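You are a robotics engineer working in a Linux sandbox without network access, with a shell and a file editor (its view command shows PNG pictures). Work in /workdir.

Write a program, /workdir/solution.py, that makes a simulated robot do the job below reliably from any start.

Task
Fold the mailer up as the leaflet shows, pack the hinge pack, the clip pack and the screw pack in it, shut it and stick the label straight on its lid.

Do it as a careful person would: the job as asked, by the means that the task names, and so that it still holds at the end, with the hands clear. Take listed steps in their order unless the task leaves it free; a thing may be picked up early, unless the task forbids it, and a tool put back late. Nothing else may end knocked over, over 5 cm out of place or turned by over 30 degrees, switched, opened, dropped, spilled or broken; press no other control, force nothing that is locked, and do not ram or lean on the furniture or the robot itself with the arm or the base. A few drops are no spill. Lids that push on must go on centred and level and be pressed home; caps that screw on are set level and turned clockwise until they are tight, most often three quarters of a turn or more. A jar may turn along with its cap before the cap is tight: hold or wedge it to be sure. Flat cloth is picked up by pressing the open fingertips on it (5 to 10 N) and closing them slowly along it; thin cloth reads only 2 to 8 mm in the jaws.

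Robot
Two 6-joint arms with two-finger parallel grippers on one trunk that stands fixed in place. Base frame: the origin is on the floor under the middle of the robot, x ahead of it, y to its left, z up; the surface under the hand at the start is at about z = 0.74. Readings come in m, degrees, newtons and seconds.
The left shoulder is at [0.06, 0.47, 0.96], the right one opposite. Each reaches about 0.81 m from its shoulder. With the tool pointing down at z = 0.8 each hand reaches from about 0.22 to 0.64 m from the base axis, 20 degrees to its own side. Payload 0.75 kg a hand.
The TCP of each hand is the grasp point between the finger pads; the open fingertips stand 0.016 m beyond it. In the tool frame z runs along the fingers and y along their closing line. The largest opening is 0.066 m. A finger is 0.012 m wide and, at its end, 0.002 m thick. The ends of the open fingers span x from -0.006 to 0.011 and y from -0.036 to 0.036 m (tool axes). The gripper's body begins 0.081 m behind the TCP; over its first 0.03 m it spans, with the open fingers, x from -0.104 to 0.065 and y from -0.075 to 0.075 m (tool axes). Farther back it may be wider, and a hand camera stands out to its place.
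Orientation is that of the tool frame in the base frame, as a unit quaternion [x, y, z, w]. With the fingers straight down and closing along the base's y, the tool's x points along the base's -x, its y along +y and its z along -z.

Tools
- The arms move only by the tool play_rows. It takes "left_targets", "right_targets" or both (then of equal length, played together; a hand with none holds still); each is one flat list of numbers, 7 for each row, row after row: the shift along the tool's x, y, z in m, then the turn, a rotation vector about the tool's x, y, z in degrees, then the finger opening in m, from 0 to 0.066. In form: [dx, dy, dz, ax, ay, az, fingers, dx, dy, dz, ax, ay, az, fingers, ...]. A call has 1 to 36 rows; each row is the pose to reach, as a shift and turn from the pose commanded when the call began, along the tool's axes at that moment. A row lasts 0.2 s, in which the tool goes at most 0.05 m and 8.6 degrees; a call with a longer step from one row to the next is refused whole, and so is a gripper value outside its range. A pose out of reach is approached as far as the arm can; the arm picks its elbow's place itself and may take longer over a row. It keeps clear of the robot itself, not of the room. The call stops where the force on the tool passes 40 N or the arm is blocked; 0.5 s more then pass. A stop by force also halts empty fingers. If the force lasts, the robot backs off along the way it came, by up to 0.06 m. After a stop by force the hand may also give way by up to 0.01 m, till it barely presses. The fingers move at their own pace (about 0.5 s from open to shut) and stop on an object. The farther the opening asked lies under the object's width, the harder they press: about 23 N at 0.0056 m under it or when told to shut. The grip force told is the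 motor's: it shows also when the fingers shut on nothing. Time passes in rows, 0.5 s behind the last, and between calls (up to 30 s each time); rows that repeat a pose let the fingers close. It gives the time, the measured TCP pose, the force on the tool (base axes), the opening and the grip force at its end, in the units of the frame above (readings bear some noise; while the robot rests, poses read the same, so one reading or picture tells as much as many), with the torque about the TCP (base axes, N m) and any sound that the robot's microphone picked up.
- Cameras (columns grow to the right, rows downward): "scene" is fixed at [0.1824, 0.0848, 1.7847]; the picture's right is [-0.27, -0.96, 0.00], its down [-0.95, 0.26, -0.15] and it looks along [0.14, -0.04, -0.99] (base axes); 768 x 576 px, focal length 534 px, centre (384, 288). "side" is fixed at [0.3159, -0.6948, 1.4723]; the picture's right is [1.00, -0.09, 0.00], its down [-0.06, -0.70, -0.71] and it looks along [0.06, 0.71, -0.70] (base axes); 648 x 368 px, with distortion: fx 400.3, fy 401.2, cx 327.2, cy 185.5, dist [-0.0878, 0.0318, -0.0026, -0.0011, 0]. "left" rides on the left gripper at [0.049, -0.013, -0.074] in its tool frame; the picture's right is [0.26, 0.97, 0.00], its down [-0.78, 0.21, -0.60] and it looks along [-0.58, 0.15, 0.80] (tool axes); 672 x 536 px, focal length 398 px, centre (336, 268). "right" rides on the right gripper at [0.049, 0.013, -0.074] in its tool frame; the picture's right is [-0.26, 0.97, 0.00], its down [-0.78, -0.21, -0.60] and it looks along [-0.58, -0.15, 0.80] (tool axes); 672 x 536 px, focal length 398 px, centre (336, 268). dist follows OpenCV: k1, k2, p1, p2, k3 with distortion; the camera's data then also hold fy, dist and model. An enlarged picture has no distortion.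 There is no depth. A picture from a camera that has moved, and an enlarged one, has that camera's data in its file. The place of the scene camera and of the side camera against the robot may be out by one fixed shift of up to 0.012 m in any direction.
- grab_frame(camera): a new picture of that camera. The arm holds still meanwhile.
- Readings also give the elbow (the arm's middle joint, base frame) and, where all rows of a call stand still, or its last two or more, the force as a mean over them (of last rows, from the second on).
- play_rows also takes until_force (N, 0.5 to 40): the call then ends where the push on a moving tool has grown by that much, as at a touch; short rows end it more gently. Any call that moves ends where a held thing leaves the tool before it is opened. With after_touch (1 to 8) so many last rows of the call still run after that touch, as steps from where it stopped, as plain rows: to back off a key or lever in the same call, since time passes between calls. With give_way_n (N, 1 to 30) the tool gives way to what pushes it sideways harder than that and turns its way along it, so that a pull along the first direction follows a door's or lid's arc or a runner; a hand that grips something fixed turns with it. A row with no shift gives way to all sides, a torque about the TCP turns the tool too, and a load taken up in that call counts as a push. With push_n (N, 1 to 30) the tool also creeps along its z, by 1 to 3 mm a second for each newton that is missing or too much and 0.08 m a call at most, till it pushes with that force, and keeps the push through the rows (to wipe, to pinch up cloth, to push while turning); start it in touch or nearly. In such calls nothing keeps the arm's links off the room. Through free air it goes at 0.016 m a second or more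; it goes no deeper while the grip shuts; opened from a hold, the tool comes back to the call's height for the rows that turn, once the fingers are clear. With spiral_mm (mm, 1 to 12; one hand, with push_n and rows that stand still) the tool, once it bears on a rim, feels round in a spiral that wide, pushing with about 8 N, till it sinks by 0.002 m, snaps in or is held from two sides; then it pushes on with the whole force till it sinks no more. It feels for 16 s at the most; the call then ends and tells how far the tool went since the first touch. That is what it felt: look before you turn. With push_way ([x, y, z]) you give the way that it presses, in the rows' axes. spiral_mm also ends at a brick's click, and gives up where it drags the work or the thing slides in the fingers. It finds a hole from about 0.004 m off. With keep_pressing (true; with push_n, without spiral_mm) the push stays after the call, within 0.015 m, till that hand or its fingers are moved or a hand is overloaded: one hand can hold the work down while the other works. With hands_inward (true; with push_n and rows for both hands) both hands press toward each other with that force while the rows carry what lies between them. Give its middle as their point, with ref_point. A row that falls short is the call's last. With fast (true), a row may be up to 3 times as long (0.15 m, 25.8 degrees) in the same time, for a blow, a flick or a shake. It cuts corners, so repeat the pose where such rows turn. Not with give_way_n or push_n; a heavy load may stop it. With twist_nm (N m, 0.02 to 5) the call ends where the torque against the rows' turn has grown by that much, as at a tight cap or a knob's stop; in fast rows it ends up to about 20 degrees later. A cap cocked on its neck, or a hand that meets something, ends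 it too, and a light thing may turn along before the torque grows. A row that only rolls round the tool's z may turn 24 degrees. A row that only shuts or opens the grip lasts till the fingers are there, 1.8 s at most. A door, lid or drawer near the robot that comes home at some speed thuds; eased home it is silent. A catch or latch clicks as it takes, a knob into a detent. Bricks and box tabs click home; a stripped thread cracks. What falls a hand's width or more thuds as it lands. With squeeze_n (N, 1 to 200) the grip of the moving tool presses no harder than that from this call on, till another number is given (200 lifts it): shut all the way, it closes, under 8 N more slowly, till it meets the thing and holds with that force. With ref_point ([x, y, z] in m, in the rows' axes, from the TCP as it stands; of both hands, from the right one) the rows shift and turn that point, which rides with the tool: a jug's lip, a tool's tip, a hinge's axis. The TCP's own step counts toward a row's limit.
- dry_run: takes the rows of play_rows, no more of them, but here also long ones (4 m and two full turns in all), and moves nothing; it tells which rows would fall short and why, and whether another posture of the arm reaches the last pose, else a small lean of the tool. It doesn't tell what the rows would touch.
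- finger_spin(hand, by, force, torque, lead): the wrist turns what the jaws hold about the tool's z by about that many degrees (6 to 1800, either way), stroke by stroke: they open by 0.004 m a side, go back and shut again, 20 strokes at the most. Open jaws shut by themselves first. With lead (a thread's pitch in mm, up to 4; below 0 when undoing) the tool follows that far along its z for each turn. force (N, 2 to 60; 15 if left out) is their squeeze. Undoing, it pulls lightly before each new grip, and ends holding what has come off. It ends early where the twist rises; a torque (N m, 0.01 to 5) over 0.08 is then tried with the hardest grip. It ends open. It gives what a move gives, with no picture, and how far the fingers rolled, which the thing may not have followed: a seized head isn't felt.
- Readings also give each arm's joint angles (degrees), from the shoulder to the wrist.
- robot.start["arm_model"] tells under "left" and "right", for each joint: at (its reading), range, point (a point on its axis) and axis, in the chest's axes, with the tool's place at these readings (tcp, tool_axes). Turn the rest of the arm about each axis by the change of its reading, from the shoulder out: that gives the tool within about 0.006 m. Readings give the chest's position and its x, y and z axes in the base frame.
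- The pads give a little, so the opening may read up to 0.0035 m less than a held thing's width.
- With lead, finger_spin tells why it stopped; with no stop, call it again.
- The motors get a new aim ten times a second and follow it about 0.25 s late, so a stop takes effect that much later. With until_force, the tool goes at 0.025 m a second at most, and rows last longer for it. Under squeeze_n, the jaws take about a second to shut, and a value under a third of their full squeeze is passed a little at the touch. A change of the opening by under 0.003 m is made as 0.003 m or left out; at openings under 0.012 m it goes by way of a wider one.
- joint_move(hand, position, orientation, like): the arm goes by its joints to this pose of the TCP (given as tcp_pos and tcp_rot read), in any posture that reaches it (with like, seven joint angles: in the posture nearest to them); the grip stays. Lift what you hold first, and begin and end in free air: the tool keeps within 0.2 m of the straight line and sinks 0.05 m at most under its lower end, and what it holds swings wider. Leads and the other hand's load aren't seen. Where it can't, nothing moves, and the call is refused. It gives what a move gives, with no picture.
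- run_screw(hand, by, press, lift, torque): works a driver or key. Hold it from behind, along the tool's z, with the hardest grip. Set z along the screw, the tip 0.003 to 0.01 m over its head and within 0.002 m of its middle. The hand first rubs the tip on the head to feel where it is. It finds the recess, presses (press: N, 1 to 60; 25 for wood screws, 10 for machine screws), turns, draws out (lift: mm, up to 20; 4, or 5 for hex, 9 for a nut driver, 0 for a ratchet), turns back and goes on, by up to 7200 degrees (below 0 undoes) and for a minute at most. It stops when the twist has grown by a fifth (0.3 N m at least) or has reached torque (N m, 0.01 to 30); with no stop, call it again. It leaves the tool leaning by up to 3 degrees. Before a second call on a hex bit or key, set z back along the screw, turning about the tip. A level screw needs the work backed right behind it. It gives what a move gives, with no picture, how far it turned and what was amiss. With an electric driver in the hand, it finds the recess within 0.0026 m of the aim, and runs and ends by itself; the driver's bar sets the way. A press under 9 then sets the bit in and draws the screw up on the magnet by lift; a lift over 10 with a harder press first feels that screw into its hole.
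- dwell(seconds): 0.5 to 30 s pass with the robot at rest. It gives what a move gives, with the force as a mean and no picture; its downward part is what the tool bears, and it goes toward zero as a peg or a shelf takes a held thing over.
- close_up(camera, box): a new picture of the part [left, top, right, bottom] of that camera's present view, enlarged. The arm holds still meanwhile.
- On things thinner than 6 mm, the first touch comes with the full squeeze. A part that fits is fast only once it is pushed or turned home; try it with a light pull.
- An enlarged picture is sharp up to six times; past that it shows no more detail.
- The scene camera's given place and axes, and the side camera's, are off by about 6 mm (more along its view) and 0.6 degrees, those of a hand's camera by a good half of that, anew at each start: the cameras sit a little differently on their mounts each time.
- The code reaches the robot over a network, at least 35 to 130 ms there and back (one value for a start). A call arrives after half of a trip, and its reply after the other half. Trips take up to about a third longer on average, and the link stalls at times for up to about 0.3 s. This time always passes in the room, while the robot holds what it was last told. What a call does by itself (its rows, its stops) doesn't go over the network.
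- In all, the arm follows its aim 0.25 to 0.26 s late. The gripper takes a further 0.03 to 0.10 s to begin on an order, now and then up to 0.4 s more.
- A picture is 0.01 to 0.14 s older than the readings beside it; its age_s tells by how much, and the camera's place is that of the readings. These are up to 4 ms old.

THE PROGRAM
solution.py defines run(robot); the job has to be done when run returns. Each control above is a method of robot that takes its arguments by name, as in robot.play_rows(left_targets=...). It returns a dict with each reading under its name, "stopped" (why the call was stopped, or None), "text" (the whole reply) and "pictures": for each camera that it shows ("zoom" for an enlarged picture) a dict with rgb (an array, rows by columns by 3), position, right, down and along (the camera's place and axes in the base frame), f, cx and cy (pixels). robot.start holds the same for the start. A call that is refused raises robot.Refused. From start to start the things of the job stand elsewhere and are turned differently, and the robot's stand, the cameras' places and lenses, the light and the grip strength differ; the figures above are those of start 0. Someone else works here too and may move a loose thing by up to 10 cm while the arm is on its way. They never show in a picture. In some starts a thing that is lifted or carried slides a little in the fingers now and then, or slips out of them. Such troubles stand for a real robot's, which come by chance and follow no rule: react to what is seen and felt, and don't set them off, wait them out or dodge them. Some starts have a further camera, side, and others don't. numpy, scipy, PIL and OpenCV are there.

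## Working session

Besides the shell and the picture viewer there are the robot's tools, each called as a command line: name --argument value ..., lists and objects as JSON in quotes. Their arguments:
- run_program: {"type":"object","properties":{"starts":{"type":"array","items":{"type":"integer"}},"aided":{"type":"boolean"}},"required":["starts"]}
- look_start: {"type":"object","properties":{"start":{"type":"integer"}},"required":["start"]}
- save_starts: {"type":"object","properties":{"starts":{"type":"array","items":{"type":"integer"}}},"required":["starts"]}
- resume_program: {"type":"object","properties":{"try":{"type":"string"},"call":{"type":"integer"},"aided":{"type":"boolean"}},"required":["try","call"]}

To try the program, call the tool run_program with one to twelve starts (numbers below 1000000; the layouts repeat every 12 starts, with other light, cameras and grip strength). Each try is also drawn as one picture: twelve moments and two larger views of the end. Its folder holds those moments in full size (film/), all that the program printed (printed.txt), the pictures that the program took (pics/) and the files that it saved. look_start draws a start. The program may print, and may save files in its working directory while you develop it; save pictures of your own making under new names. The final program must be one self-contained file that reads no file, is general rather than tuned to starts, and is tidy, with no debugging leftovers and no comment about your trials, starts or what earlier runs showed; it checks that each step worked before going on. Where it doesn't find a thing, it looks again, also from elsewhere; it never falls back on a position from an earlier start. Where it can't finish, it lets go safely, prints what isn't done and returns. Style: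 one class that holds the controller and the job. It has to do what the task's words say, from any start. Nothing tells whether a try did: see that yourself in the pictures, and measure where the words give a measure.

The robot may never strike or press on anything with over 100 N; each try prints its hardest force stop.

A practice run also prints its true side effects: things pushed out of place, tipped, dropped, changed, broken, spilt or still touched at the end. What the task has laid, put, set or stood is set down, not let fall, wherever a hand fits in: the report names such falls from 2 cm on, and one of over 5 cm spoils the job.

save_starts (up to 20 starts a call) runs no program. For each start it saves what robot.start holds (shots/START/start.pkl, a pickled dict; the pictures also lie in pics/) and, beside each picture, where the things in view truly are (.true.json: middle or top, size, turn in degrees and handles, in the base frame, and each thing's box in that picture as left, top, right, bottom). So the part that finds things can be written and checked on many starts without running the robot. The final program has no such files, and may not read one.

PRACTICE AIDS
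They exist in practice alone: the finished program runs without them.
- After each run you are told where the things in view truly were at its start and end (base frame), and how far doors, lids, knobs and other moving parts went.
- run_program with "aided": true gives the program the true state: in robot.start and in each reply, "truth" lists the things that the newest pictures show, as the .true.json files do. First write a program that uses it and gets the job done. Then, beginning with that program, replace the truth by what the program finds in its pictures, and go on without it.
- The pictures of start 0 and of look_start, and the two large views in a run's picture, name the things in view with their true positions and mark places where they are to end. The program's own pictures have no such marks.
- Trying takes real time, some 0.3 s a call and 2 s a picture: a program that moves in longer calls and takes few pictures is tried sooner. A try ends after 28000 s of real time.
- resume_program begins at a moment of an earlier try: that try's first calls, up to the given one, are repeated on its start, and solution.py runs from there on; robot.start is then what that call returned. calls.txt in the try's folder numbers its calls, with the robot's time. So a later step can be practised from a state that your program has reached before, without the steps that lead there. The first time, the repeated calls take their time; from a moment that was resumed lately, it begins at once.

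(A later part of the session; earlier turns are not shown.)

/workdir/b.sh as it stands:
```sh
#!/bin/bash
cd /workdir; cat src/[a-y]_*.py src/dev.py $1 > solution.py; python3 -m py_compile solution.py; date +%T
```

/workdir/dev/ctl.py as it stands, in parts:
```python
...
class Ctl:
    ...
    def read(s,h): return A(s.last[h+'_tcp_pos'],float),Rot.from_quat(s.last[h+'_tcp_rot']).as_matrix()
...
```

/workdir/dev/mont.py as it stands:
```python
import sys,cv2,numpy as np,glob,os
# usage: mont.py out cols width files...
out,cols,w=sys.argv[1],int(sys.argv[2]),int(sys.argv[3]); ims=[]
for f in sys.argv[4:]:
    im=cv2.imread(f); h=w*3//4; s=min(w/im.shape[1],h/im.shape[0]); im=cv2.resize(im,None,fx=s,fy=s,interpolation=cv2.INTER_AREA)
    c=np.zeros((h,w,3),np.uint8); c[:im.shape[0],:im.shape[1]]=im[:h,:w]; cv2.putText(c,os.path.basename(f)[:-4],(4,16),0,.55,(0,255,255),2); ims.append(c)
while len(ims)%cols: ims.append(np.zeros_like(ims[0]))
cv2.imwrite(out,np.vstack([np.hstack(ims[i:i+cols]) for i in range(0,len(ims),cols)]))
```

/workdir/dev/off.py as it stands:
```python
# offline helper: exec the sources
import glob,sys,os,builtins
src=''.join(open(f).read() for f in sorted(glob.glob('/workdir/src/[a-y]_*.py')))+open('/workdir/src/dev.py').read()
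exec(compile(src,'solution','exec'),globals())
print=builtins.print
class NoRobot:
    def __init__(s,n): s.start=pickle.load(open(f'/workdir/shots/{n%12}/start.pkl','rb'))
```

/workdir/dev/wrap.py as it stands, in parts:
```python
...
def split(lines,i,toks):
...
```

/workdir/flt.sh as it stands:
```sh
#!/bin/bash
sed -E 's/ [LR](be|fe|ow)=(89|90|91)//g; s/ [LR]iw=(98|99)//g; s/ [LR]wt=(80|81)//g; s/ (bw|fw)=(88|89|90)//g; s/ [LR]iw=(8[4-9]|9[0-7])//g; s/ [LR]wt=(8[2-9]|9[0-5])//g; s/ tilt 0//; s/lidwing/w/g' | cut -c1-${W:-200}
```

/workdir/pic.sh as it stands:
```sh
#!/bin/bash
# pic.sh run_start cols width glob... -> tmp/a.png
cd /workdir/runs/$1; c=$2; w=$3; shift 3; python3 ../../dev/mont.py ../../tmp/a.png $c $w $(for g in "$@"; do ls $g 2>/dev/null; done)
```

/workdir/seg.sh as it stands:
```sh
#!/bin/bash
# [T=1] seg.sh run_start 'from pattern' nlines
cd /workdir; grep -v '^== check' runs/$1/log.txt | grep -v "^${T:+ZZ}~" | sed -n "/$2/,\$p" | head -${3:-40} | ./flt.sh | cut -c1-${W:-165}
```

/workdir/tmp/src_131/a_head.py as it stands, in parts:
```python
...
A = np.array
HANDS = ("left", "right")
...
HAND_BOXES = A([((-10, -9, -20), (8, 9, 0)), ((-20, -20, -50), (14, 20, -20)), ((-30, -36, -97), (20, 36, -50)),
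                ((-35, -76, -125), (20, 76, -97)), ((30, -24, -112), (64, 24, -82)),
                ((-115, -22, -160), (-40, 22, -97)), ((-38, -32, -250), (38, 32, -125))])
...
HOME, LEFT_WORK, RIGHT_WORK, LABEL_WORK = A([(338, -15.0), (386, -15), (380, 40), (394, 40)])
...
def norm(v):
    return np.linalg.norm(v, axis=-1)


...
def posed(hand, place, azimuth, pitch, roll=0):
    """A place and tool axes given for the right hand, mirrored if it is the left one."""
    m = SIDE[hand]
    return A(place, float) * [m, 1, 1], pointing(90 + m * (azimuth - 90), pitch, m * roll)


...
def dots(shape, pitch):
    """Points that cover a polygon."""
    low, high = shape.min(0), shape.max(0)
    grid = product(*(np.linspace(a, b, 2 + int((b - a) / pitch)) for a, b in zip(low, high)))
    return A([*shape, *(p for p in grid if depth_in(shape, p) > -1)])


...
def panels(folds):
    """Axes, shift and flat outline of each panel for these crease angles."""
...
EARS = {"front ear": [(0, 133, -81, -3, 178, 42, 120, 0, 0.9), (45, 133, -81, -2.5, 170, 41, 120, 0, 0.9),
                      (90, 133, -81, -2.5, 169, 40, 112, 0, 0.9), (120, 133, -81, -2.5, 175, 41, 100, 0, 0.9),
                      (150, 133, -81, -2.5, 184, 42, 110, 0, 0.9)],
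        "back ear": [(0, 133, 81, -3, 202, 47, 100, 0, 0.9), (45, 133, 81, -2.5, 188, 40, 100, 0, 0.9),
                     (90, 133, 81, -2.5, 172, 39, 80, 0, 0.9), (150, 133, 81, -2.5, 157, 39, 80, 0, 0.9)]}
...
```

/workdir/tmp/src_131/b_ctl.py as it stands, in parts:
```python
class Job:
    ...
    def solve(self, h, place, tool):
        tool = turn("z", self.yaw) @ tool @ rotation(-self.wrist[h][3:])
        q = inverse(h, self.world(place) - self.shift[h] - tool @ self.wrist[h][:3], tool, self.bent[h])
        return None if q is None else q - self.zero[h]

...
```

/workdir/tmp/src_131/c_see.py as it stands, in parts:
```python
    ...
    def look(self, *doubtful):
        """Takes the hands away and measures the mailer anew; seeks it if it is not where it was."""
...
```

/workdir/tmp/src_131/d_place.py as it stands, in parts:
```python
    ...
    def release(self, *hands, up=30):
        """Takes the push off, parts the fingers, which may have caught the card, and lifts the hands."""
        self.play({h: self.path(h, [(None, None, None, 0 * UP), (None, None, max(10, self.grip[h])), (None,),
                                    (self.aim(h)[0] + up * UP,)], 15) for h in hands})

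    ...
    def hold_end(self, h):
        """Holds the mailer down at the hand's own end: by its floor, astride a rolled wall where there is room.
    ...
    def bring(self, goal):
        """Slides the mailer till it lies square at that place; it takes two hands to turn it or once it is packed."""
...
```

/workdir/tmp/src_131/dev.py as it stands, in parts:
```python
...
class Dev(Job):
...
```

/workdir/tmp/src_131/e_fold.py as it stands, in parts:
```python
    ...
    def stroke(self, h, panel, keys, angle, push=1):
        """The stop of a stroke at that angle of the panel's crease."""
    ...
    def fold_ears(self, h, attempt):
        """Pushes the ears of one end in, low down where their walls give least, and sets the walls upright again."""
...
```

```bash
cd /workdir; cat > tmp/wclr.py <<'E'
exec(open('/workdir/dev/off.py').read())
j=Dev(None,load='/workdir/runs/132_start171/ck_the_left_ears0.pkl')
def parts(points,place,tool):
    p=(points-place)@tool
    b=np.maximum(HAND_BOXES[:,0]-p[:,None],p[:,None]-HAND_BOXES[:,1])
    d=np.where((b<0).all(-1),b.max(-1),norm(b.clip(0))); return d.min(0)
for back in (90,80):
  j.folds.update({'back':back,('wing',-1):12,'lid':1})
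  ax,sh,shape=panels(j.folds)['wing',-1]; W=dots(shape,3)@ax[:,:2].T+sh+1.5*ax[:,2]
  print('back',back)
  for a in (-24,0,15,30,45,60,75,90,110,130,149):
    p,t,_,f=j.stroke('left',('back ear',-1),EARS['back ear'],a)
    print(a,p.round(),parts(W,p,t).round(), 'give',)
E
python3 tmp/wclr.py; grep -A30 "== the left ears 0" runs/132_start171/log.txt | head -0; T=1 W=140 ./seg.sh 132_start171 '===== the left ears' 75 | tail -42 | head -30
```

```text
back 90
-24 [-128.   73.   28.] [37. 27. 21. 32. 42. 96. 66.] give
0 [-133.   59.   28.] [37. 26. 16. 23. 43. 84. 66.] give
15 [-133.   48.   28.] [37. 26. 16. 22. 46. 77. 68.] give
30 [-130.   39.   28.] [35. 25. 15. 21. 49. 71. 68.] give
45 [-125.   30.   28.] [34. 23. 14. 20. 52. 64. 67.] give
60 [-118.   24.   28.] [32. 18.  8. 15. 58. 52. 62.] give
75 [-109.   19.   29.] [31. 16.  1. 11. 64. 40. 54.] give
90 [-100.   16.   29.] [31. 18.  8.  9. 70. 30. 45.] give
110 [-86.  17.  29.] [31. 19. 10. 10. 71. 19. 35.] give
130 [-74.  23.  28.] [28. 17.  9.  9. 71.  9. 26.] give
149 [-65.  31.  28.] [23. 12.  5.  7. 68.  1. 17.] give
back 80
-24 [-128.   78.   25.] [37. 26. 14. 15. 38. 82. 60.] give
0 [-133.   63.   27.] [37. 26. 14. 16. 44. 71. 61.] give
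15 [-133.   53.   29.] [36. 25. 14. 18. 50. 66. 64.] give
30 [-130.   44.   31.] [34. 23. 14. 20. 56. 61. 66.] give
45 [-125.   35.   32.] [33. 21. 13. 20. 61. 57. 67.] give
60 [-118.   29.   33.] [32. 18.  7. 18. 68. 47. 61.] give
75 [-109.   24.   34.] [33. 19. 10. 20. 75. 39. 55.] give
90 [-100.   22.   35.] [34. 23. 17. 28. 82. 30. 51.] give
110 [-86.  23.  34.] [34. 24. 18. 27. 83. 21. 45.] give
130 [-74.  28.  34.] [31. 21. 16. 25. 82. 12. 39.] give
149 [-65.  36.  32.] [26. 16. 11. 21. 77.  5. 33.] give
held t=575.5 l p=[-66.4  34.2  30.2] err=[-1.   2.   0.9] rot=[-0.2  0.2  0.4] op=0.0
  #20  box [-3.  2.  1.] 0  bw=76 Lbe=143 Lfe=86 Lw=12 Rbe=-16 Rfe=-30
~ 369 t=578.6 l p=[-108.6   18.8   29.7] e=[-0.7 -0.5  0. ] F=[0. 0. 0.] op=0 | r p=[ 81.9 -15.6   2.5] e=[ 1.9 -1.6 -0.5] F=[  0.   0. -18.
~ 370 t=580.1 l p=[-161.6   17.    73.6] e=[ 0.3  0.9 -0.4] F=[0. 0. 0.] op=0 | r p=[ 81.9 -15.6   2.4] e=[ 1.9 -1.6 -0.6] F=[  0.   0. -18.
~ 372 t=587.6 l p=[-71.8  51.9  71.9] e=[-1.8  3.5  2.5] F=[ 0.  -0.8 -0.1] op=0 | r p=[ 81.5 -15.8   2.5] e=[ 1.5 -1.8 -0.5] F=[  0.    0.7
nudged t=587.6 l p=[-71.8  51.9  71.9] err=[-1.8  3.5  2.5] rot=[0.2 0.1 0.1] op=0.0
  #21  box [-4. -1.  1.] 2  bw=93 fw=80 Lbe=85 Lw=12 lid=1 Rbe=-16 Rfe=-30
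~ 375 t=589.5 l p=[-70.8  86.5  60.8] e=[-0.8  0.7 -1. ] F=[0. 0. 0.] op=0 | r p=[ 81.4 -15.8   2.6] e=[ 1.4 -1.8 -0.4] F=[  0.   0. -18.] o
~ 376 t=590.8 l p=[-119.   112.6   90.1] e=[-1.4  2.5  1. ] F=[0. 0. 0.] op=0 | r p=[ 81.4 -15.8   2.6] e=[ 1.4 -1.8 -0.4] F=[  0.   0. -18.
~ 378 t=601.2 l p=[-73.2 -60.5  46.4] e=[ 2.8 -8.4 -1.3] F=[ 0.   0.3 -0. ] op=0 | r p=[ 81.5 -15.5   2.7] e=[ 1.5 -1.5 -0.3] F=[  0.   -0.2
nudged t=601.2 l p=[-73.2 -60.5  46.4] err=[ 2.8 -8.4 -1.3] rot=[-0.5  0.2 -0.6] op=0.0
  #22  box [-3.  1.  1.] 1  fw=92 Lbe=85 Lfe=86 Rbe=-16 Rfe=-30
~ 381 t=603.2 l p=[-76.4 -76.8  41.6] e=[-0.4  0.1 -0.1] F=[0. 0. 0.] op=0 | r p=[ 81.5 -15.4   2.7] e=[ 1.5 -1.4 -0.3] F=[  0.   0. -18.] o
~ 382 t=604.5 l p=[-74.9 -93.2 100. ] e=[ 1.1 -0.8  0.3] F=[0. 0. 0.] op=0 | r p=[ 81.5 -15.4   2.7] e=[ 1.5 -1.4 -0.3] F=[  0.   0. -18.] o
~ 383 t=608.1 r p=[ 80.2 -13.9  84. ] e=[ 0.2  0.1 -1. ] F=[0. 0. 0.] op=10
  #23 look box [-2.  2.  1.] 0  Lw=12 Rbe=-16 Rfe=-30
     fit 0.951 [385.4 -18.3] -87.4 front=93 back=88 frontEL=88 backEL=87
===== the left side wall 0 386 610.7
~ 388 t=621.0 r p=[ 81.4 -13.5   9.3] e=[ 1.4  0.5 -1.7] F=[0. 0. 0.] op=0
~ 389 t=621.9 r p=[ 80.6 -13.   10.1] e=[ 0.6  1.  -0.9] F=[0. 0. 0.] op=0
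~ 390 t=622.7 r p=[ 79.2 -13.9  12.6] e=[-0.8  0.1  1.6] F=[0. 0. 0.] op=0
~ 391 t=623.8 r p=[ 80.8 -14.3  11.9] e=[ 0.8 -0.3  0.9] F=[0. 0. 0.] op=0
~ 392 t=624.6 r p=[ 79.3 -14.1  10.4] e=[-0.7 -0.1 -0.6] F=[0. 0. 0.] op=0
~ 393 t=626.5 r p=[ 78.5 -14.    2.4] e=[-1.5  0.  -0.6] F=[  0.   0. -18.] op=0
  #24 held box [-2.  2.  1.] 0  fw=92 Lfe=86 lid=1 Rbe=-16 Rfe=-30
~ 398 t=630.5 l p=[-188.8   -8.9   11.8] e=[ 0.2 -0.9  1.2] F=[0. 0. 0.] op=66 | r p=[ 78.5 -14.1   2.4] e=[-1.5 -0.1 -0.6] F=[  0.   0. -18
~ 399 t=631.4 l p=[-191.3  -10.     8.7] e=[-2.3 -2.  -1.9] F=[0. 0. 0.] op=66 | r p=[ 78.5 -14.1   2.4] e=[-1.5 -0.1 -0.6] F=[  0.   0. -18
~ 400 t=632.3 l p=[-188.3   -5.9   10.9] e=[0.8 2.1 0.3] F=[0. 0. 0.] op=66 | r p=[ 78.4 -14.1   2.4] e=[-1.6 -0.1 -0.6] F=[  0.   0. -18.] 
~ 401 t=633.1 l p=[-187.5   -6.9   10.8] e=[1.5 1.1 0.2] F=[0. 0. 0.] op=66 | r p=[ 78.4 -14.1   2.4] e=[-1.6 -0.1 -0.6] F=[  0.   0. -18.] 
~ 402 t=634.0 l p=[-188.4   -7.6   10.9] e=[0.6 0.4 0.3] F=[0. 0. 0.] op=66 | r p=[ 78.5 -14.1   2.4] e=[-1.5 -0.1 -0.6] F=[  0.   0. -18.] 
```

```bash
cd /workdir; cat > tmp/zn.py <<'E'
import sys,glob
for r in sys.argv[1:]:
    Z=sorted(glob.glob(f'runs/{r}/pics/*_zoom.png')); C=[l.split() for l in open(f'runs/{r}/calls.txt') if 'close_up' in l]
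    print(r,' '.join(f"{z.split('/')[-1][:3]}:{c[0]}" for z,c in zip(Z,C)))
E
python3 tmp/zn.py 131_start171 131_start177 131_start170
cat >> src/dev.py <<'E'
def graft(robot,ck,until=None):
    j=Dev(robot,load=f'/workdir/runs/{ck}.pkl'); j.now=robot.start if 'left_tcp_pos' in robot.start else j.now; j.skip=ck.split('ck_')[1]; j.until=until; j.ending=0
    j.adrift=set(HANDS); j.look('front','back'); return j
E
cat > dev/t5.py <<'E'
def main(robot):
    j=graft(robot,'132_start171/ck_the_left_ears0')
    j.hold_end('right')
    go=j.go
    def slow(h,*stops,**k):
        if len(stops)>12 and stops[0][0] is not None and stops[0][0][1]>0 and stops[0][0][2]<45:
            for i in range(0,len(stops),4):
                go(h,*stops[i:i+4],**k); j.ang(i)
        else: go(h,*stops,**k)
    j.go=slow
    j.fold_ears('left',0); j.ang('done'); j.release('right'); j.look('front','back',('wing',-1))
E
./b.sh dev/t5.py
```

```text
131_start171 005:5 067:57 086:72 102:85 161:137 164:140 166:142 168:144 170:146 215:186 231:200 270:236 302:265 321:282 336:296 370:327 410:365 452:405 454:407 456:409 466:419 497:448 499:450 512:463 543:493 545:495 559:509 598:546 600:548
131_start177 005:5 066:57 085:72 103:87 162:139 165:142 167:144 169:146 171:148 186:162 188:164 190:166 210:184 212:186 214:188 262:231 272:240 311:276 343:305 366:326 404:361 419:375 460:414 498:450 500:452 514:466 553:503 555:505 569:519 608:556 610:558 624:572 661:608 663:610
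131_start170 005:5 066:57 085:72 102:86 161:138 164:141 166:143 168:145 170:147 190:165 192:167 194:169 240:210 252:221 294:259 309:273 339:300 359:319 374:333 375:334
02:36:24
```

resume_program --try "131_start171" --call 295 --aided true

```text
start 171: the program ran to its end; ended at 586 s after 65 calls; force stops 0; side effects: none; picture: runs/133_start171/film.png
truly, at the start (base frame, m): mailer middle [0.374, 0.008, 0.741], turned -57.0 degrees; hinge pack middle [0.638, 0.41, 0.748], turned 112.0 degrees; mailer inside top [0.378, 0.011, 0.743], turned -57.0 degrees; clip pack middle [0.364, 0.407, 0.748], turned 64.0 degrees; screw pack middle [0.53, 0.456, 0.748], turned 45.0 degrees; label middle [0.515, -0.35, 0.815], turned -95.0 degrees; mailer front wall middle [0.306, -0.036, 0.741], turned to -0.0 degrees (shut 90.0, open 0.0); mailer right front ear middle [0.371, -0.135, 0.741], turned to -0.0 degrees (shut 90.0, open 0.0); mailer right outer wall middle [0.443, -0.097, 0.741], turned to -0.0 degrees (shut 90.0, open 0.0); mailer right wall top middle [0.459, -0.123, 0.741], turned to 0.0 degrees (shut 90.0, open 0.0); mailer back wall middle [0.443, 0.053, 0.741], turned to -0.0 degrees (shut 90.0, open 0.0); mailer left back ear middle [0.377, 0.151, 0.741], turned to 0.0 degrees (shut 90.0, open 0.0); mailer left inner wall middle [0.272, 0.166, 0.741], turned to 0.0 degrees (shut 90.0, open 0.0); mailer right back ear middle [0.506, -0.047, 0.741], turned to 0.0 degrees (shut 90.0, open 0.0); mailer right inner wall middle [0.476, -0.149, 0.741], turned to 0.0 degrees (shut 90.0, open 0.0); mailer left lid wing middle [0.452, 0.186, 0.741], turned to 0.0 degrees (shut 90.0, open 0.0)
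truly, at the end (base frame, m): mailer middle [0.386, -0.018, 0.741], turned -89.0 degrees; hinge pack middle [0.638, 0.41, 0.748], turned 112.0 degrees; mailer inside top [0.39, -0.018, 0.743], turned -89.0 degrees; clip pack middle [0.364, 0.407, 0.748], turned 64.0 degrees; screw pack middle [0.53, 0.456, 0.748], turned 45.0 degrees; label middle [0.515, -0.35, 0.815], turned -95.0 degrees; mailer right inner wall middle [0.391, -0.205, 0.742], turned to 0.5 degrees (shut 90.0, open 0.0); label feeder middle [0.555, -0.354, 0.777], turned -95.0 degrees; mailer right lid wing middle [0.444, -0.123, 0.85], turned to 0.1 degrees (shut 90.0, open 0.0); mailer right wall top middle [0.39, -0.175, 0.742], turned to -0.5 degrees (shut 90.0, open 0.0); mailer right front ear middle [0.322, -0.133, 0.768], turned to -35.8 degrees (shut 90.0, open 0.0); mailer left inner wall middle [0.382, 0.169, 0.742], turned to 0.0 degrees (shut 90.0, open 0.0); mailer right outer wall middle [0.389, -0.144, 0.742], turned to 0.2 degrees (shut 90.0, open 0.0); mailer left lid wing middle [0.435, 0.09, 0.85], turned to 9.9 degrees (shut 90.0, open 0.0); mailer left wall top middle [0.383, 0.139, 0.742], turned to 0.5 degrees (shut 90.0, open 0.0); mailer right back ear middle [0.451, -0.134, 0.768], turned to -17.5 degrees (shut 90.0, open 0.0)
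truly, parts that move: mailer front wall turns from 90 (shut) to 0 (open) degrees: -0 at the start, -0 to 156.9 on the way, 92.5 at the end; mailer right front ear turns from 90 (shut) to 0 (open) degrees: -0 at the start, -65.5 to -0 on the way, -35.8 at the end; mailer right outer wall turns from 90 (shut) to 0 (open) degrees: -0 at the start, -0 to 0.2 on the way, 0.2 at the end; mailer right wall top turns from 90 (shut) to 0 (open) degrees: 0 at the start, -0.9 to 0 on the way, -0.5 at the end; mailer back wall turns from 90 (shut) to 0 (open) degrees: -0 at the start, -0.1 to 149.9 on the way, 88.9 at the end; mailer left back ear turns from 90 (shut) to 0 (open) degrees: 0 at the start, -35.4 to 145.9 on the way, 86.6 at the end; mailer left inner wall turns from 90 (shut) to 0 (open) degrees: 0 at the start, 0 to 0 on the way, 0 at the end; mailer right back ear turns from 90 (shut) to 0 (open) degrees: 0 at the start, -35.4 to 0.1 on the way, -17.5 at the end
```

```bash
cd /workdir; T=1 W=125 ./seg.sh 133_start171 'fit' 90 | sed -E 's/ \| r p.*//; s/Rbe.*//' | tail -48 | head -40; ls runs/133_start171/*.png | tr '\n' ' ' | sed 's,runs/133_start171/,,g'
```

```text
~ 336 t=491.0 r p=[ 80.7 -14.6   9.8] e=[ 0.7 -0.6 -1.2] F=[0. 0. 0.] op=0
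~ 337 t=491.8 r p=[ 80.1 -13.9  10.9] e=[ 0.1  0.1 -0.1] F=[0. 0. 0.] op=0
~ 338 t=493.7 r p=[ 81.8 -14.3   2.6] e=[ 1.8 -0.3 -0.4] F=[  0.   0. -18.] op=0
~ 340 t=497.5 l p=[-119.1  -95.8   30.3] e=[-0.9 -1.4  0.6] F=[0. 0. 0.] op=0
~ 341 t=503.2 l p=[-65.2 -33.5  27.5] e=[ 0.2 -3.  -0.3] F=[ 0.5 -0.8  0. ] op=0
  more -2.4 -0.3
~ 342 t=504.2 l p=[-64.9 -34.1  26.9] e=[ 0.5 -3.7 -0.9] F=[ 0.3 -0.6  0. ] op=0
  more -3.1 -0.6
~ 343 t=505.3 l p=[-64.7 -33.7  26.8] e=[ 0.7 -3.2 -1. ] F=[ 0.  -0.3  0. ] op=0
  more -2.9 -1.0
~ 344 t=506.3 l p=[-64.4 -33.2  26.9] e=[ 1.1 -2.8 -0.9] F=[-0.2 -0.   0. ] op=0
  more -2.8 -1.3
~ 345 t=507.4 l p=[-65.4 -31.5  26.5] e=[ 0.  -1.1 -1.2] F=[-0.4  0.2 -0. ] op=0
held t=517.0 l p=[-65.  -30.   26.7] err=[ 0.4  0.4 -1. ] rot=[-0.1  0.3 -0.1] op=0.0
  #2  box [-2.  1.  1.] 0  fw=82 Lbe=-18 Lfe=145 
~ 349 t=520.0 l p=[-108.5  -17.2   28.1] e=[-0.7  0.3  0.7] F=[0. 0. 0.] op=0
~ 350 t=521.5 l p=[-158.9  -26.5   73.9] e=[1.4 1.  1.3] F=[0. 0. 0.] op=0
~ 352 t=526.3 l p=[-117.4   95.1   25.4] e=[ 0.7 -1.4 -1.2] F=[0. 0. 0.] op=0
~ 353 t=528.2 l p=[-131.5   59.2   27.3] e=[ 1.4 -0.8 -1. ] F=[-0.  -0.7  0. ] op=0
  #3 0 box [-2.  1.  1.] 0  fw=82 Lbe=5 Lw=10 
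~ 356 t=530.0 l p=[-128.9   39.4   30.3] e=[ 0.8 -0.1  1.1] F=[ 0.5 -0.8  0. ] op=0
  #4 4 box [-2.  1.  1.] 0  Lbe=29 Lfe=86 Lw=10 
~ 359 t=531.9 l p=[-116.6   24.4   31.2] e=[-0.2  0.5  1.3] F=[ 0.8 -0.4  0. ] op=0
  #5 8 box [-2.  0.  1.] 0  Lbe=62 Lfe=86 Lw=10 
~ 362 t=533.8 l p=[-95.4  16.3  30.9] e=[ 1.5 -1.3  0.7] F=[ 0.9  0.1 -0. ] op=0
  #6 12 box [-2.  0.  1.] 0  Lfe=86 Lw=10 
~ 365 t=535.7 l p=[-78.3  22.3  29.7] e=[-1.3 -0.1 -0.2] F=[ 0.7  0.5 -0. ] op=0
  #7 16 box [-2.  0.  1.] 0  fw=82 Lbe=120 Lfe=86 Lw=10 
~ 368 t=537.3 l p=[-67.1  33.7  28.9] e=[-1.7  1.2 -0.6] F=[ 0.5  0.8 -0. ] op=0
  #8 20 box [-2.  0.  1.] 0  bw=76 Lbe=144 Lfe=86 Lw=10 
held t=547.3 l p=[-65.6  34.7  29.3] err=[-0.2  2.2 -0.3] rot=[-0.   0.   0.5] op=0.0
  #9  box [-2.  0.  1.] 0  bw=76 Lbe=146 Lfe=86 Lw=10 
~ 374 t=550.6 l p=[-109.1   19.3   29.8] e=[-1.2 -0.4 -0.3] F=[0. 0. 0.] op=0
~ 375 t=552.0 l p=[-162.1   17.6   75. ] e=[-0.2  1.1  0.6] F=[0. 0. 0.] op=0
~ 377 t=559.6 l p=[-71.4  50.9  71.9] e=[-1.4  2.4  2.5] F=[ 0.  -0.8 -0.1] op=0
nudged t=559.6 l p=[-71.4  50.9  71.9] err=[-1.4  2.4  2.5] rot=[ 0.4 -0.2  0.3] op=0.0
  #10  box [-2. -2.  1.] 1  bw=93 fw=82 Lbe=87 Lw=10 lid=1 
~ 380 t=561.4 l p=[-70.8  86.3  61.8] e=[-0.8  0.5  0. ] F=[0. 0. 0.] op=0
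~ 381 t=562.8 l p=[-119.8  112.    87.4] e=[-2.2  2.  -1.6] F=[0. 0. 0.] op=0
~ 383 t=572.9 l p=[-73.2 -60.4  46.7] e=[ 2.8 -8.3 -1. ] F=[ 0.   0.3 -0. ] op=0
film.png s001_front_back.png s002__scene.png s002__side.png s003_0_scene.png s003_0_side.png s004_4_scene.png s004_4_side.png s005_8_scene.png s005_8_side.png s006_12_scene.png s006_12_side.png s007_16_scene.png s007_16_side.png s008_20_scene.png s008_20_side.png s009__scene.png s009__side.png s010__scene.png s010__side.png s011__scene.png s011__side.png s012_done_scene.png s012_done_side.png s013_front_back_wingL.png 
```

```bash
cd /workdir; ./pic.sh 133_start171 3 500 s003_0_side.png s005_8_side.png s007_16_side.png s003_0_scene.png s005_8_scene.png s007_16_scene.png; awk '$1>=296 && $1<=327' runs/131_start171/calls.txt | awk '{printf "%s:%s%s ",$1,$2,($4=="play_rows"?"":$4)}'
```

```text
296:478.6close_up 297:484.1 298:485.1 299:486.0 300:486.9 301:488.7 302:491.0 303:492.6 304:498.4 305:499.4 306:500.5 307:501.5 308:511.1dwell 309:514.0 310:515.5 311:519.3 312:520.7 313:526.5 314:536.2dwell 315:538.9 316:540.3 317:544.3 318:548.0 319:549.5 320:550.8 321:557.8 322:561.6 323:563.1 324:564.4 325:567.8 326:570.4 327:570.5close_up 
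```

View /workdir/tmp/a.png

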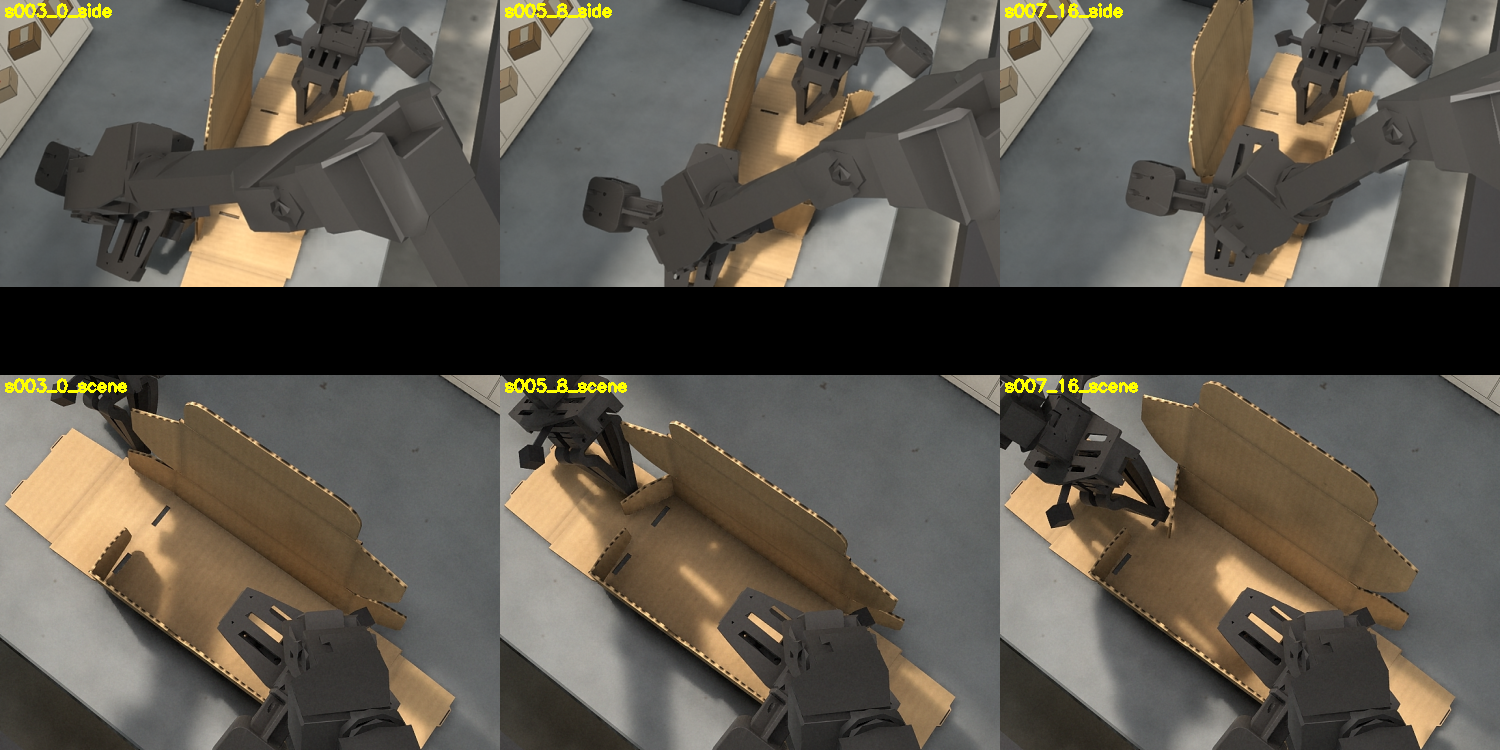

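```bash
cd /workdir; cat > tmp/eopt.py <<'E'
exec(open('/workdir/dev/off.py').read())
j=Dev(None,load='/workdir/runs/132_start171/ck_the_left_ears0.pkl')
for h in HANDS: j.zero[h]*=0; j.shift[h]*=0; j.wrist[h]*=0
def pts(f,keys,pitch=7):
    P=panels(f); return np.vstack([dots(P[k][2],pitch)@P[k][0][:,:2].T+P[k][1]+1.5*P[k][0][:,2] for k in keys])
def signed(points,place,tool):
    p=(points-place)@tool
    b=np.maximum(HAND_BOXES[:,0]-p[:,None],p[:,None]-HAND_BOXES[:,1])
    return np.where((b<0).all(-1),b.max(-1),norm(b.clip(0))).min(0)
CORN=A([c for lo,hi in HAND_BOXES[1:] for c in product(*zip(lo,hi))])
base={**dict.fromkeys(j.folds,0.),'front':88,('front ear',1):86,'back':88,'lid':1}
def obst(a):
    W=np.vstack([pts({**base,'back':b,('wing',1):w},[('wing',1)]) for b in ((82,90,97) if a<100 else (74,82,90)) for w in (0,9,18)]+[pts({**base,'back':b},['lid','tuck','back'],14) for b in (80,90)])
    W=W[W[:,0]>0]
    F=pts(base,['front',('front ear',1)]); F=F[F[:,0]>0]
    return W,F
def ev(a,y,az,p,r,W,F):
    j.folds={**base}
    place,tool,_,push=j.stroke('right',('back ear',1),[(0,133,y,-2.5,az,p,r,0,1)],a)
    ok=True; q4=99
    for h,where in (('right',RIGHT_WORK),('left',LEFT_WORK)):
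        j.origin=A([*where,j.table]); j.yaw=-90
        pl,tl=(place,tool) if h=='right' else posed('left',place,az,p,r)
        q=j.solve(h,pl,tl)
        if q is None or q[2]<34: return None
        q4=min(q4,abs(q[4]))
    w=signed(W,place,tool)[1:].min(); f=signed(F,place,tool)[1:].min(); t=(place+CORN@tool.T)[:,2].min()-3
    return w,f,t,q4,np.degrees(np.arcsin(tool[:,2]@push))
if __name__=='__main__':
  for a in (-20,0,30,60,75,90,120,149):
    W,F=obst(a); k=A(EARS['back ear'],float); cur=[np.interp(a,k[:,0],k[:,c]) for c in (4,5,6)]
    print(a,'cur',A(cur).round(),A(ev(a,81,*cur,W,F)).round())
    for y in (81,74):
        R=[]
        for az,p,r in product(range(150,216,6),range(26,52,4),range(40,141,20)):
            e=ev(a,y,az,p,r,W,F)
            if e and e[3]>24 and e[4]>(18 if a<10 or a>140 else 25): R.append((min(e[0],e[1]+3,e[2]+3),az,p,r,*e))
        R.sort(reverse=True)
        for x in R[:2]: print('   ',y,A(x).round())
E
time python3 tmp/eopt.py
```

```text
-20 cur [202.  47. 100.] [12. 76. 24. 60. -0.]
0 cur [202.  47. 100.] [12. 67. 24. 58. 13.]
    81 [ 20. 210.  34.  40.  20.  75.  17.  73.  23.]
    81 [ 20. 204.  34.  40.  20.  74.  17.  67.  19.]
    74 [ 17. 210.  42.  40.  17.  70.  14.  68.  20.]
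    74 [ 16. 210.  42. 100.  16.  69.  15.  68.  20.]
30 cur [193.  42. 100.] [14. 52. 22. 50. 29.]
    81 [ 19. 192.  38. 100.  19.  54.  20.  52.  31.]
    81 [ 18. 186.  38. 100.  18.  53.  20.  48.  26.]
    74 [ 17. 186.  38.  80.  17.  48.  14.  47.  26.]
    74 [ 16. 204.  38. 100.  16.  53.  13.  62.  38.]
60 cur [183.  40.  93.] [ 7. 33. 23. 42. 42.]
    81 [ 17. 156.  34. 100.  17.  29.  14.  35.  29.]
    81 [ 16. 162.  34. 100.  16.  31.  14.  37.  33.]
    74 [ 16. 156.  38. 100.  16.  27.  14.  30.  27.]
    74 [ 15. 156.  38.  40.  15.  22.  13.  29.  27.]
75 cur [177.  39.  87.] [-0. 23. 23. 38. 47.]
    81 [ 17. 156.  34.  40.  17.  14.  18.  34.  40.]
    81 [ 15. 150.  34. 100.  15.  18.  14.  33.  36.]
    74 [ 16. 156.  38.  40.  16.  13.  13.  29.  37.]
    74 [ 14. 168.  34.  40.  16.  18.  11.  38.  47.]
90 cur [172.  39.  80.] [-6. 13. 22. 34. 50.]
    81 [ 12. 168.  30.  40.  12.  11.  12.  42.  58.]
    81 [ 12. 162.  30.  40.  15.   9.  12.  40.  55.]
    74 [ 11. 168.  34.  40.  12.   8.  11.  38.  54.]
    74 [ 10. 162.  34. 100.  10.  11.   7.  36.  52.]
120 cur [164.  39.  80.] [ 5.  7. 22. 28. 50.]
    81 [  9. 168.  30.  60.  10.   6.  10.  40.  56.]
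    81 [  9. 162.  30.  80.   9.   6.   7.  38.  59.]
    74 [  8. 162.  34.  80.   9.   5.   9.  33.  55.]
    74 [  7. 162.  38.  80.   7.   5.  15.  28.  51.]
149 cur [157.  39.  80.] [ 1.  9. 22. 22. 40.]
    81 [  7. 150.  34.  80.   8.   4.  16.  27.  48.]
    81 [  6. 150.  30.  60.   7.   3.   9.  33.  51.]
    74 [  4. 156.  30.  60.   4.   2.   2.  35.  46.]
    74 [  4. 156.  34.  80.   4.   3.   9.  29.  44.]
real	0m15.165s
user	0m15.156s
sys	0m0.100s
```

```bash
cd /workdir; cat > tmp/eopt2.py <<'E'
__name__='x'; exec(open('/workdir/tmp/eopt.py').read())
K=[A([(0,202,42,100),(30,186,37,100),(60,163,34,100),(90,158,33,95),(120,158,33,80),(150,150,34,80)],float),
   A([(0,202,42,100),(30,186,37,100),(60,163,34,100),(90,156,34,100),(120,156,34,90),(150,152,34,80)],float),
   A([(0,202,42,100),(60,166,34,100),(90,160,32,90),(150,152,33,78)],float)]
for a in (-20,0,15,30,45,60,75,90,105,120,135,149,157):
    W,F=obst(a); print(a,*[A(ev(a,81,*[np.interp(a,k[:,0],k[:,c]) for c in (1,2,3)],W,F)).round() for k in K])
E
python3 tmp/eopt2.py
```

```text
-20 [16. 78. 21. 62.  0.] [16. 78. 21. 62.  0.] [16. 78. 21. 62.  0.]
0 [17. 69. 22. 61. 15.] [17. 69. 22. 61. 15.] [17. 69. 22. 61. 15.]
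15 [20. 62. 21. 54. 21.] [20. 62. 21. 54. 21.] [19. 61. 21. 53. 20.]
30 [19. 53. 20. 48. 27.] [19. 53. 20. 48. 27.] [18. 52. 20. 46. 25.]
45 [17. 43. 17. 41. 30.] [17. 43. 17. 41. 30.] [16. 43. 18. 41. 30.]
60 [16. 31. 14. 37. 34.] [16. 31. 14. 37. 34.] [16. 32. 14. 38. 36.]
75 [12. 21. 14. 36. 43.] [12. 21. 14. 35. 42.] [12. 21. 13. 38. 45.]
90 [ 6. 11. 14. 35. 51.] [ 7. 10. 14. 33. 49.] [ 5. 11. 14. 37. 53.]
105 [ 7.  4. 15. 34. 57.] [ 5.  3. 16. 32. 55.] [ 7.  4. 13. 35. 58.]
120 [11.  4. 14. 33. 57.] [ 5.  2. 18. 31. 57.] [10.  3. 13. 33. 58.]
135 [10.  4. 15. 30. 53.] [ 8.  3. 17. 29. 53.] [ 9.  4. 13. 31. 54.]
149 [ 7.  4. 16. 27. 48.] [ 6.  4. 16. 28. 47.] [ 7.  4. 13. 29. 47.]
157 [ 4.  2. 15. 26. 43.] [ 2.  4. 15. 27. 41.] [ 3.  4. 13. 28. 42.]
```

```bash
cd /workdir; cat > dev/t5.py <<'E'
def main(robot):
    j=graft(robot,'132_start170/ck_the_left_ears0')
    rel=j.release
    def release(*a,**k): j.ang('dragged','right'); rel(*a,**k); j.ang('released')
    j.release=release
    j.bring(LEFT_WORK)
E
./b.sh dev/t5.py
```

```text
02:53:47
```

resume_program --try "131_start170" --call 318 --aided true

```text
start 170: the program ran to its end; ended at 514 s after 24 calls; force stops 1, the hardest at 42 N; side effects: pk mailer is still touched; pk mailer front is still touched; picture: runs/134_start170/film.png
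truly, at the start (base frame, m): mailer middle [0.362, 0.025, 0.741], turned -60.0 degrees; hinge pack middle [0.578, 0.421, 0.748], turned 56.0 degrees; mailer inside top [0.366, 0.027, 0.743], turned -60.0 degrees; clip pack middle [0.495, 0.289, 0.748], turned 142.0 degrees; screw pack middle [0.389, 0.27, 0.748], turned 108.0 degrees; label middle [0.368, -0.345, 0.815], turned -82.0 degrees; mailer right front ear middle [0.352, -0.118, 0.741], turned to -0.0 degrees (shut 90.0, open 0.0); mailer right outer wall middle [0.425, -0.084, 0.741], turned to -0.0 degrees (shut 90.0, open 0.0); mailer front wall middle [0.292, -0.016, 0.741], turned to 0.0 degrees (shut 90.0, open 0.0); mailer right wall top middle [0.44, -0.111, 0.741], turned to 0.0 degrees (shut 90.0, open 0.0); mailer right inner wall middle [0.456, -0.137, 0.741], turned to 0.0 degrees (shut 90.0, open 0.0); mailer right back ear middle [0.491, -0.038, 0.741], turned to 0.0 degrees (shut 90.0, open 0.0); mailer back wall middle [0.433, 0.066, 0.741], turned to -0.0 degrees (shut 90.0, open 0.0); mailer left back ear middle [0.373, 0.168, 0.741], turned to 0.0 degrees (shut 90.0, open 0.0); mailer left inner wall middle [0.269, 0.187, 0.741], turned to 0.0 degrees (shut 90.0, open 0.0); mailer left wall top middle [0.284, 0.161, 0.741], turned to 0.0 degrees (shut 90.0, open 0.0)
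truly, at the end (base frame, m): mailer middle [0.363, -0.463, 0.942], turned 152.0 degrees; hinge pack middle [0.578, 0.421, 0.748], turned 56.0 degrees; mailer inside top [0.361, -0.466, 0.941], turned 152.0 degrees; clip pack middle [0.495, 0.289, 0.748], turned 142.0 degrees; screw pack middle [0.379, 0.35, 0.748], turned 108.0 degrees; label middle [0.368, -0.345, 0.815], turned -82.0 degrees; mailer right front ear middle [0.297, -0.367, 1.012], turned to -31.0 degrees (shut 90.0, open 0.0); mailer right outer wall middle [0.254, -0.405, 0.966], turned to 0.1 degrees (shut 90.0, open 0.0); mailer right wall top middle [0.228, -0.39, 0.972], turned to -0.8 degrees (shut 90.0, open 0.0); mailer right back ear middle [0.229, -0.468, 0.964], turned to -11.1 degrees (shut 90.0, open 0.0); mailer right inner wall middle [0.201, -0.376, 0.978], turned to 0.7 degrees (shut 90.0, open 0.0); mailer front wall middle [0.391, -0.43, 0.987], turned to 85.6 degrees (shut 90.0, open 0.0); mailer back wall middle [0.334, -0.52, 0.945], turned to 80.4 degrees (shut 90.0, open 0.0); mailer right lid wing middle [0.233, -0.514, 1.033], turned to 0.1 degrees (shut 90.0, open 0.0); mailer lid middle [0.326, -0.563, 1.012], turned to 0.3 degrees (shut 90.0, open 0.0); mailer left front ear middle [0.497, -0.472, 0.967], turned to -31.0 degrees (shut 90.0, open 0.0)
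truly, parts that move: mailer right front ear turns from 90 (shut) to 0 (open) degrees: -0 at the start, -58.3 to -0 on the way, -31 at the end; mailer right outer wall turns from 90 (shut) to 0 (open) degrees: -0 at the start, -0 to 0.1 on the way, 0.1 at the end; mailer front wall turns from 90 (shut) to 0 (open) degrees: 0 at the start, 0 to 154.7 on the way, 85.6 at the end; mailer right wall top turns from 90 (shut) to 0 (open) degrees: 0 at the start, -0.9 to 0 on the way, -0.8 at the end; mailer right inner wall turns from 90 (shut) to 0 (open) degrees: 0 at the start, 0 to 1 on the way, 0.7 at the end; mailer right back ear turns from 90 (shut) to 0 (open) degrees: 0 at the start, -27.5 to 0.1 on the way, -11.1 at the end; mailer back wall turns from 90 (shut) to 0 (open) degrees: -0 at the start, -0.1 to 147.7 on the way, 80.4 at the end; mailer left back ear turns from 90 (shut) to 0 (open) degrees: 0 at the start, -27.5 to 0.1 on the way, -11.1 at the end
```

```bash
cd /workdir; T=1 W=175 ./seg.sh 134_start170 'look' 28 | cut -c1-175; ./pic.sh 134_start170 3 500 's00?_dragged_s*.png' 's00?_dragged_right.png'
```

```text
  #1 look box [ 2. -1.  2.] 0  Lbe=-11 Lfe=-31 Lw=10 Riw=1 Rwt=-1
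     fit 0.86 [364.1  45.2] -82.8 front=92 back=87
~ 335 t=489.5 l p=[-80.9 -13.5  10.5] e=[-0.9  0.5 -0.5] F=[0. 0. 0.] op=0 | r p=[ 78.8 -17.5  11.8] e=[-1.2 -3.5  0.8] F=[0. 0. 0.] op=0
~ 336 t=490.5 l p=[-80.  -12.4   9.8] e=[-0.   1.6 -1.2] F=[0. 0. 0.] op=0 | r p=[ 81.8 -13.2   9.7] e=[ 1.8  0.8 -1.3] F=[0. 0. 0.] op=0
~ 337 t=491.3 l p=[-79.8 -13.5  11.8] e=[0.2 0.5 0.8] F=[0. 0. 0.] op=0 | r p=[ 78.4 -12.9  13.2] e=[-1.6  1.1  2.2] F=[0. 0. 0.] op=0
~ 338 t=492.2 l p=[-79.6 -14.   10.2] e=[ 0.4 -0.  -0.8] F=[0. 0. 0.] op=0 | r p=[ 78.1 -14.2  10.3] e=[-1.9 -0.2 -0.7] F=[0. 0. 0.] op=0
~ 339 t=493.1 l p=[-80.3 -16.8  10.1] e=[-0.3 -2.8 -0.9] F=[0. 0. 0.] op=0 | r p=[ 80.6 -15.2   9.9] e=[ 0.6 -1.2 -1.1] F=[0. 0. 0.] op=0
~ 340 t=494.6 l p=[-80.4 -15.5   3.1] e=[-0.4 -1.5  0.1] F=[  0.   0. -12.] op=0 | r p=[ 81.1 -15.2   2.7] e=[ 1.1 -1.2 -0.3] F=[  0.   0. -12.] op=0
~ 341 t=496.9 l p=[-21.2   6.2   2.6] e=[-2.5 -4.1 -0.4] F=[  3.2   1.2 -12. ] op=0 | r p=[150.6  -8.7   2. ] e=[10.5  1.  -1. ] F=[  3.4   0.2 -12. ] op=0
~ 342 t=497.9 l p=[-19.6   6.8   2.7] e=[-0.9 -3.5 -0.3] F=[  3.7   2.2 -12. ] op=0 | r p=[151.6 -10.3   1.7] e=[11.6 -0.6 -1.3] F=[  1.7   0.1 -12. ] op=0
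~ 343 t=498.9 l p=[-19.6   6.8   2.7] e=[-0.8 -3.5 -0.3] F=[  3.9   2.8 -12. ] op=0 | r p=[151.3 -10.3   1.8] e=[11.3 -0.6 -1.2] F=[ -0.1   0.2 -12. ] op=0
~ 344 t=500.0 l p=[-19.    7.8   2.8] e=[-0.3 -2.5 -0.2] F=[  4.    3.4 -12. ] op=0 | r p=[150.1 -12.1   0.5] e=[10.1 -2.5 -2.5] F=[ -1.8   0.3 -12. ] op=0
  #2 dragged box [64. 17.  2.] -3  fw=86 Lbe=-11 Lfe=-31 Rbe=-11 Rfe=-31 Riw=1 Rwt=-1
~ 348 t=507.5 l p=[-17.6   7.9  33.9] e=[ 1.1 -2.4  0.9] F=[0. 0. 0.] op=10 | r p=[148.1 -11.3  28.3] e=[ 8.  -1.6 -4.7] F=[0. 0. 0.] op=0
  #3 released box [61. 20. 29.] -4 tilt 1  fw=86 Lbe=-11 Lfe=-31 Rbe=-11 Rfe=-31 Riw=1 Rwt=-1
Traceback (most recent call last):
  File "solution.py", line 2025, in run
    try: main(robot)
  File "solution.py", line 2106, in main
    j.bring(LEFT_WORK)
  File "solution.py", line 1159, in bring
    self.look()
  File "solution.py", line 1012, in look
    results.append((self.fit(view, (*doubtful, *more)), self.origin, self.yaw, self.folds))
  File "solution.py", line 2052, in _fit
    q=Job.fit(j,v,doubt); j.lastq=q
  File "solution.py", line 954, in fit
    evidence = face, dashes, hidden, _ = self.evidence(view)
```

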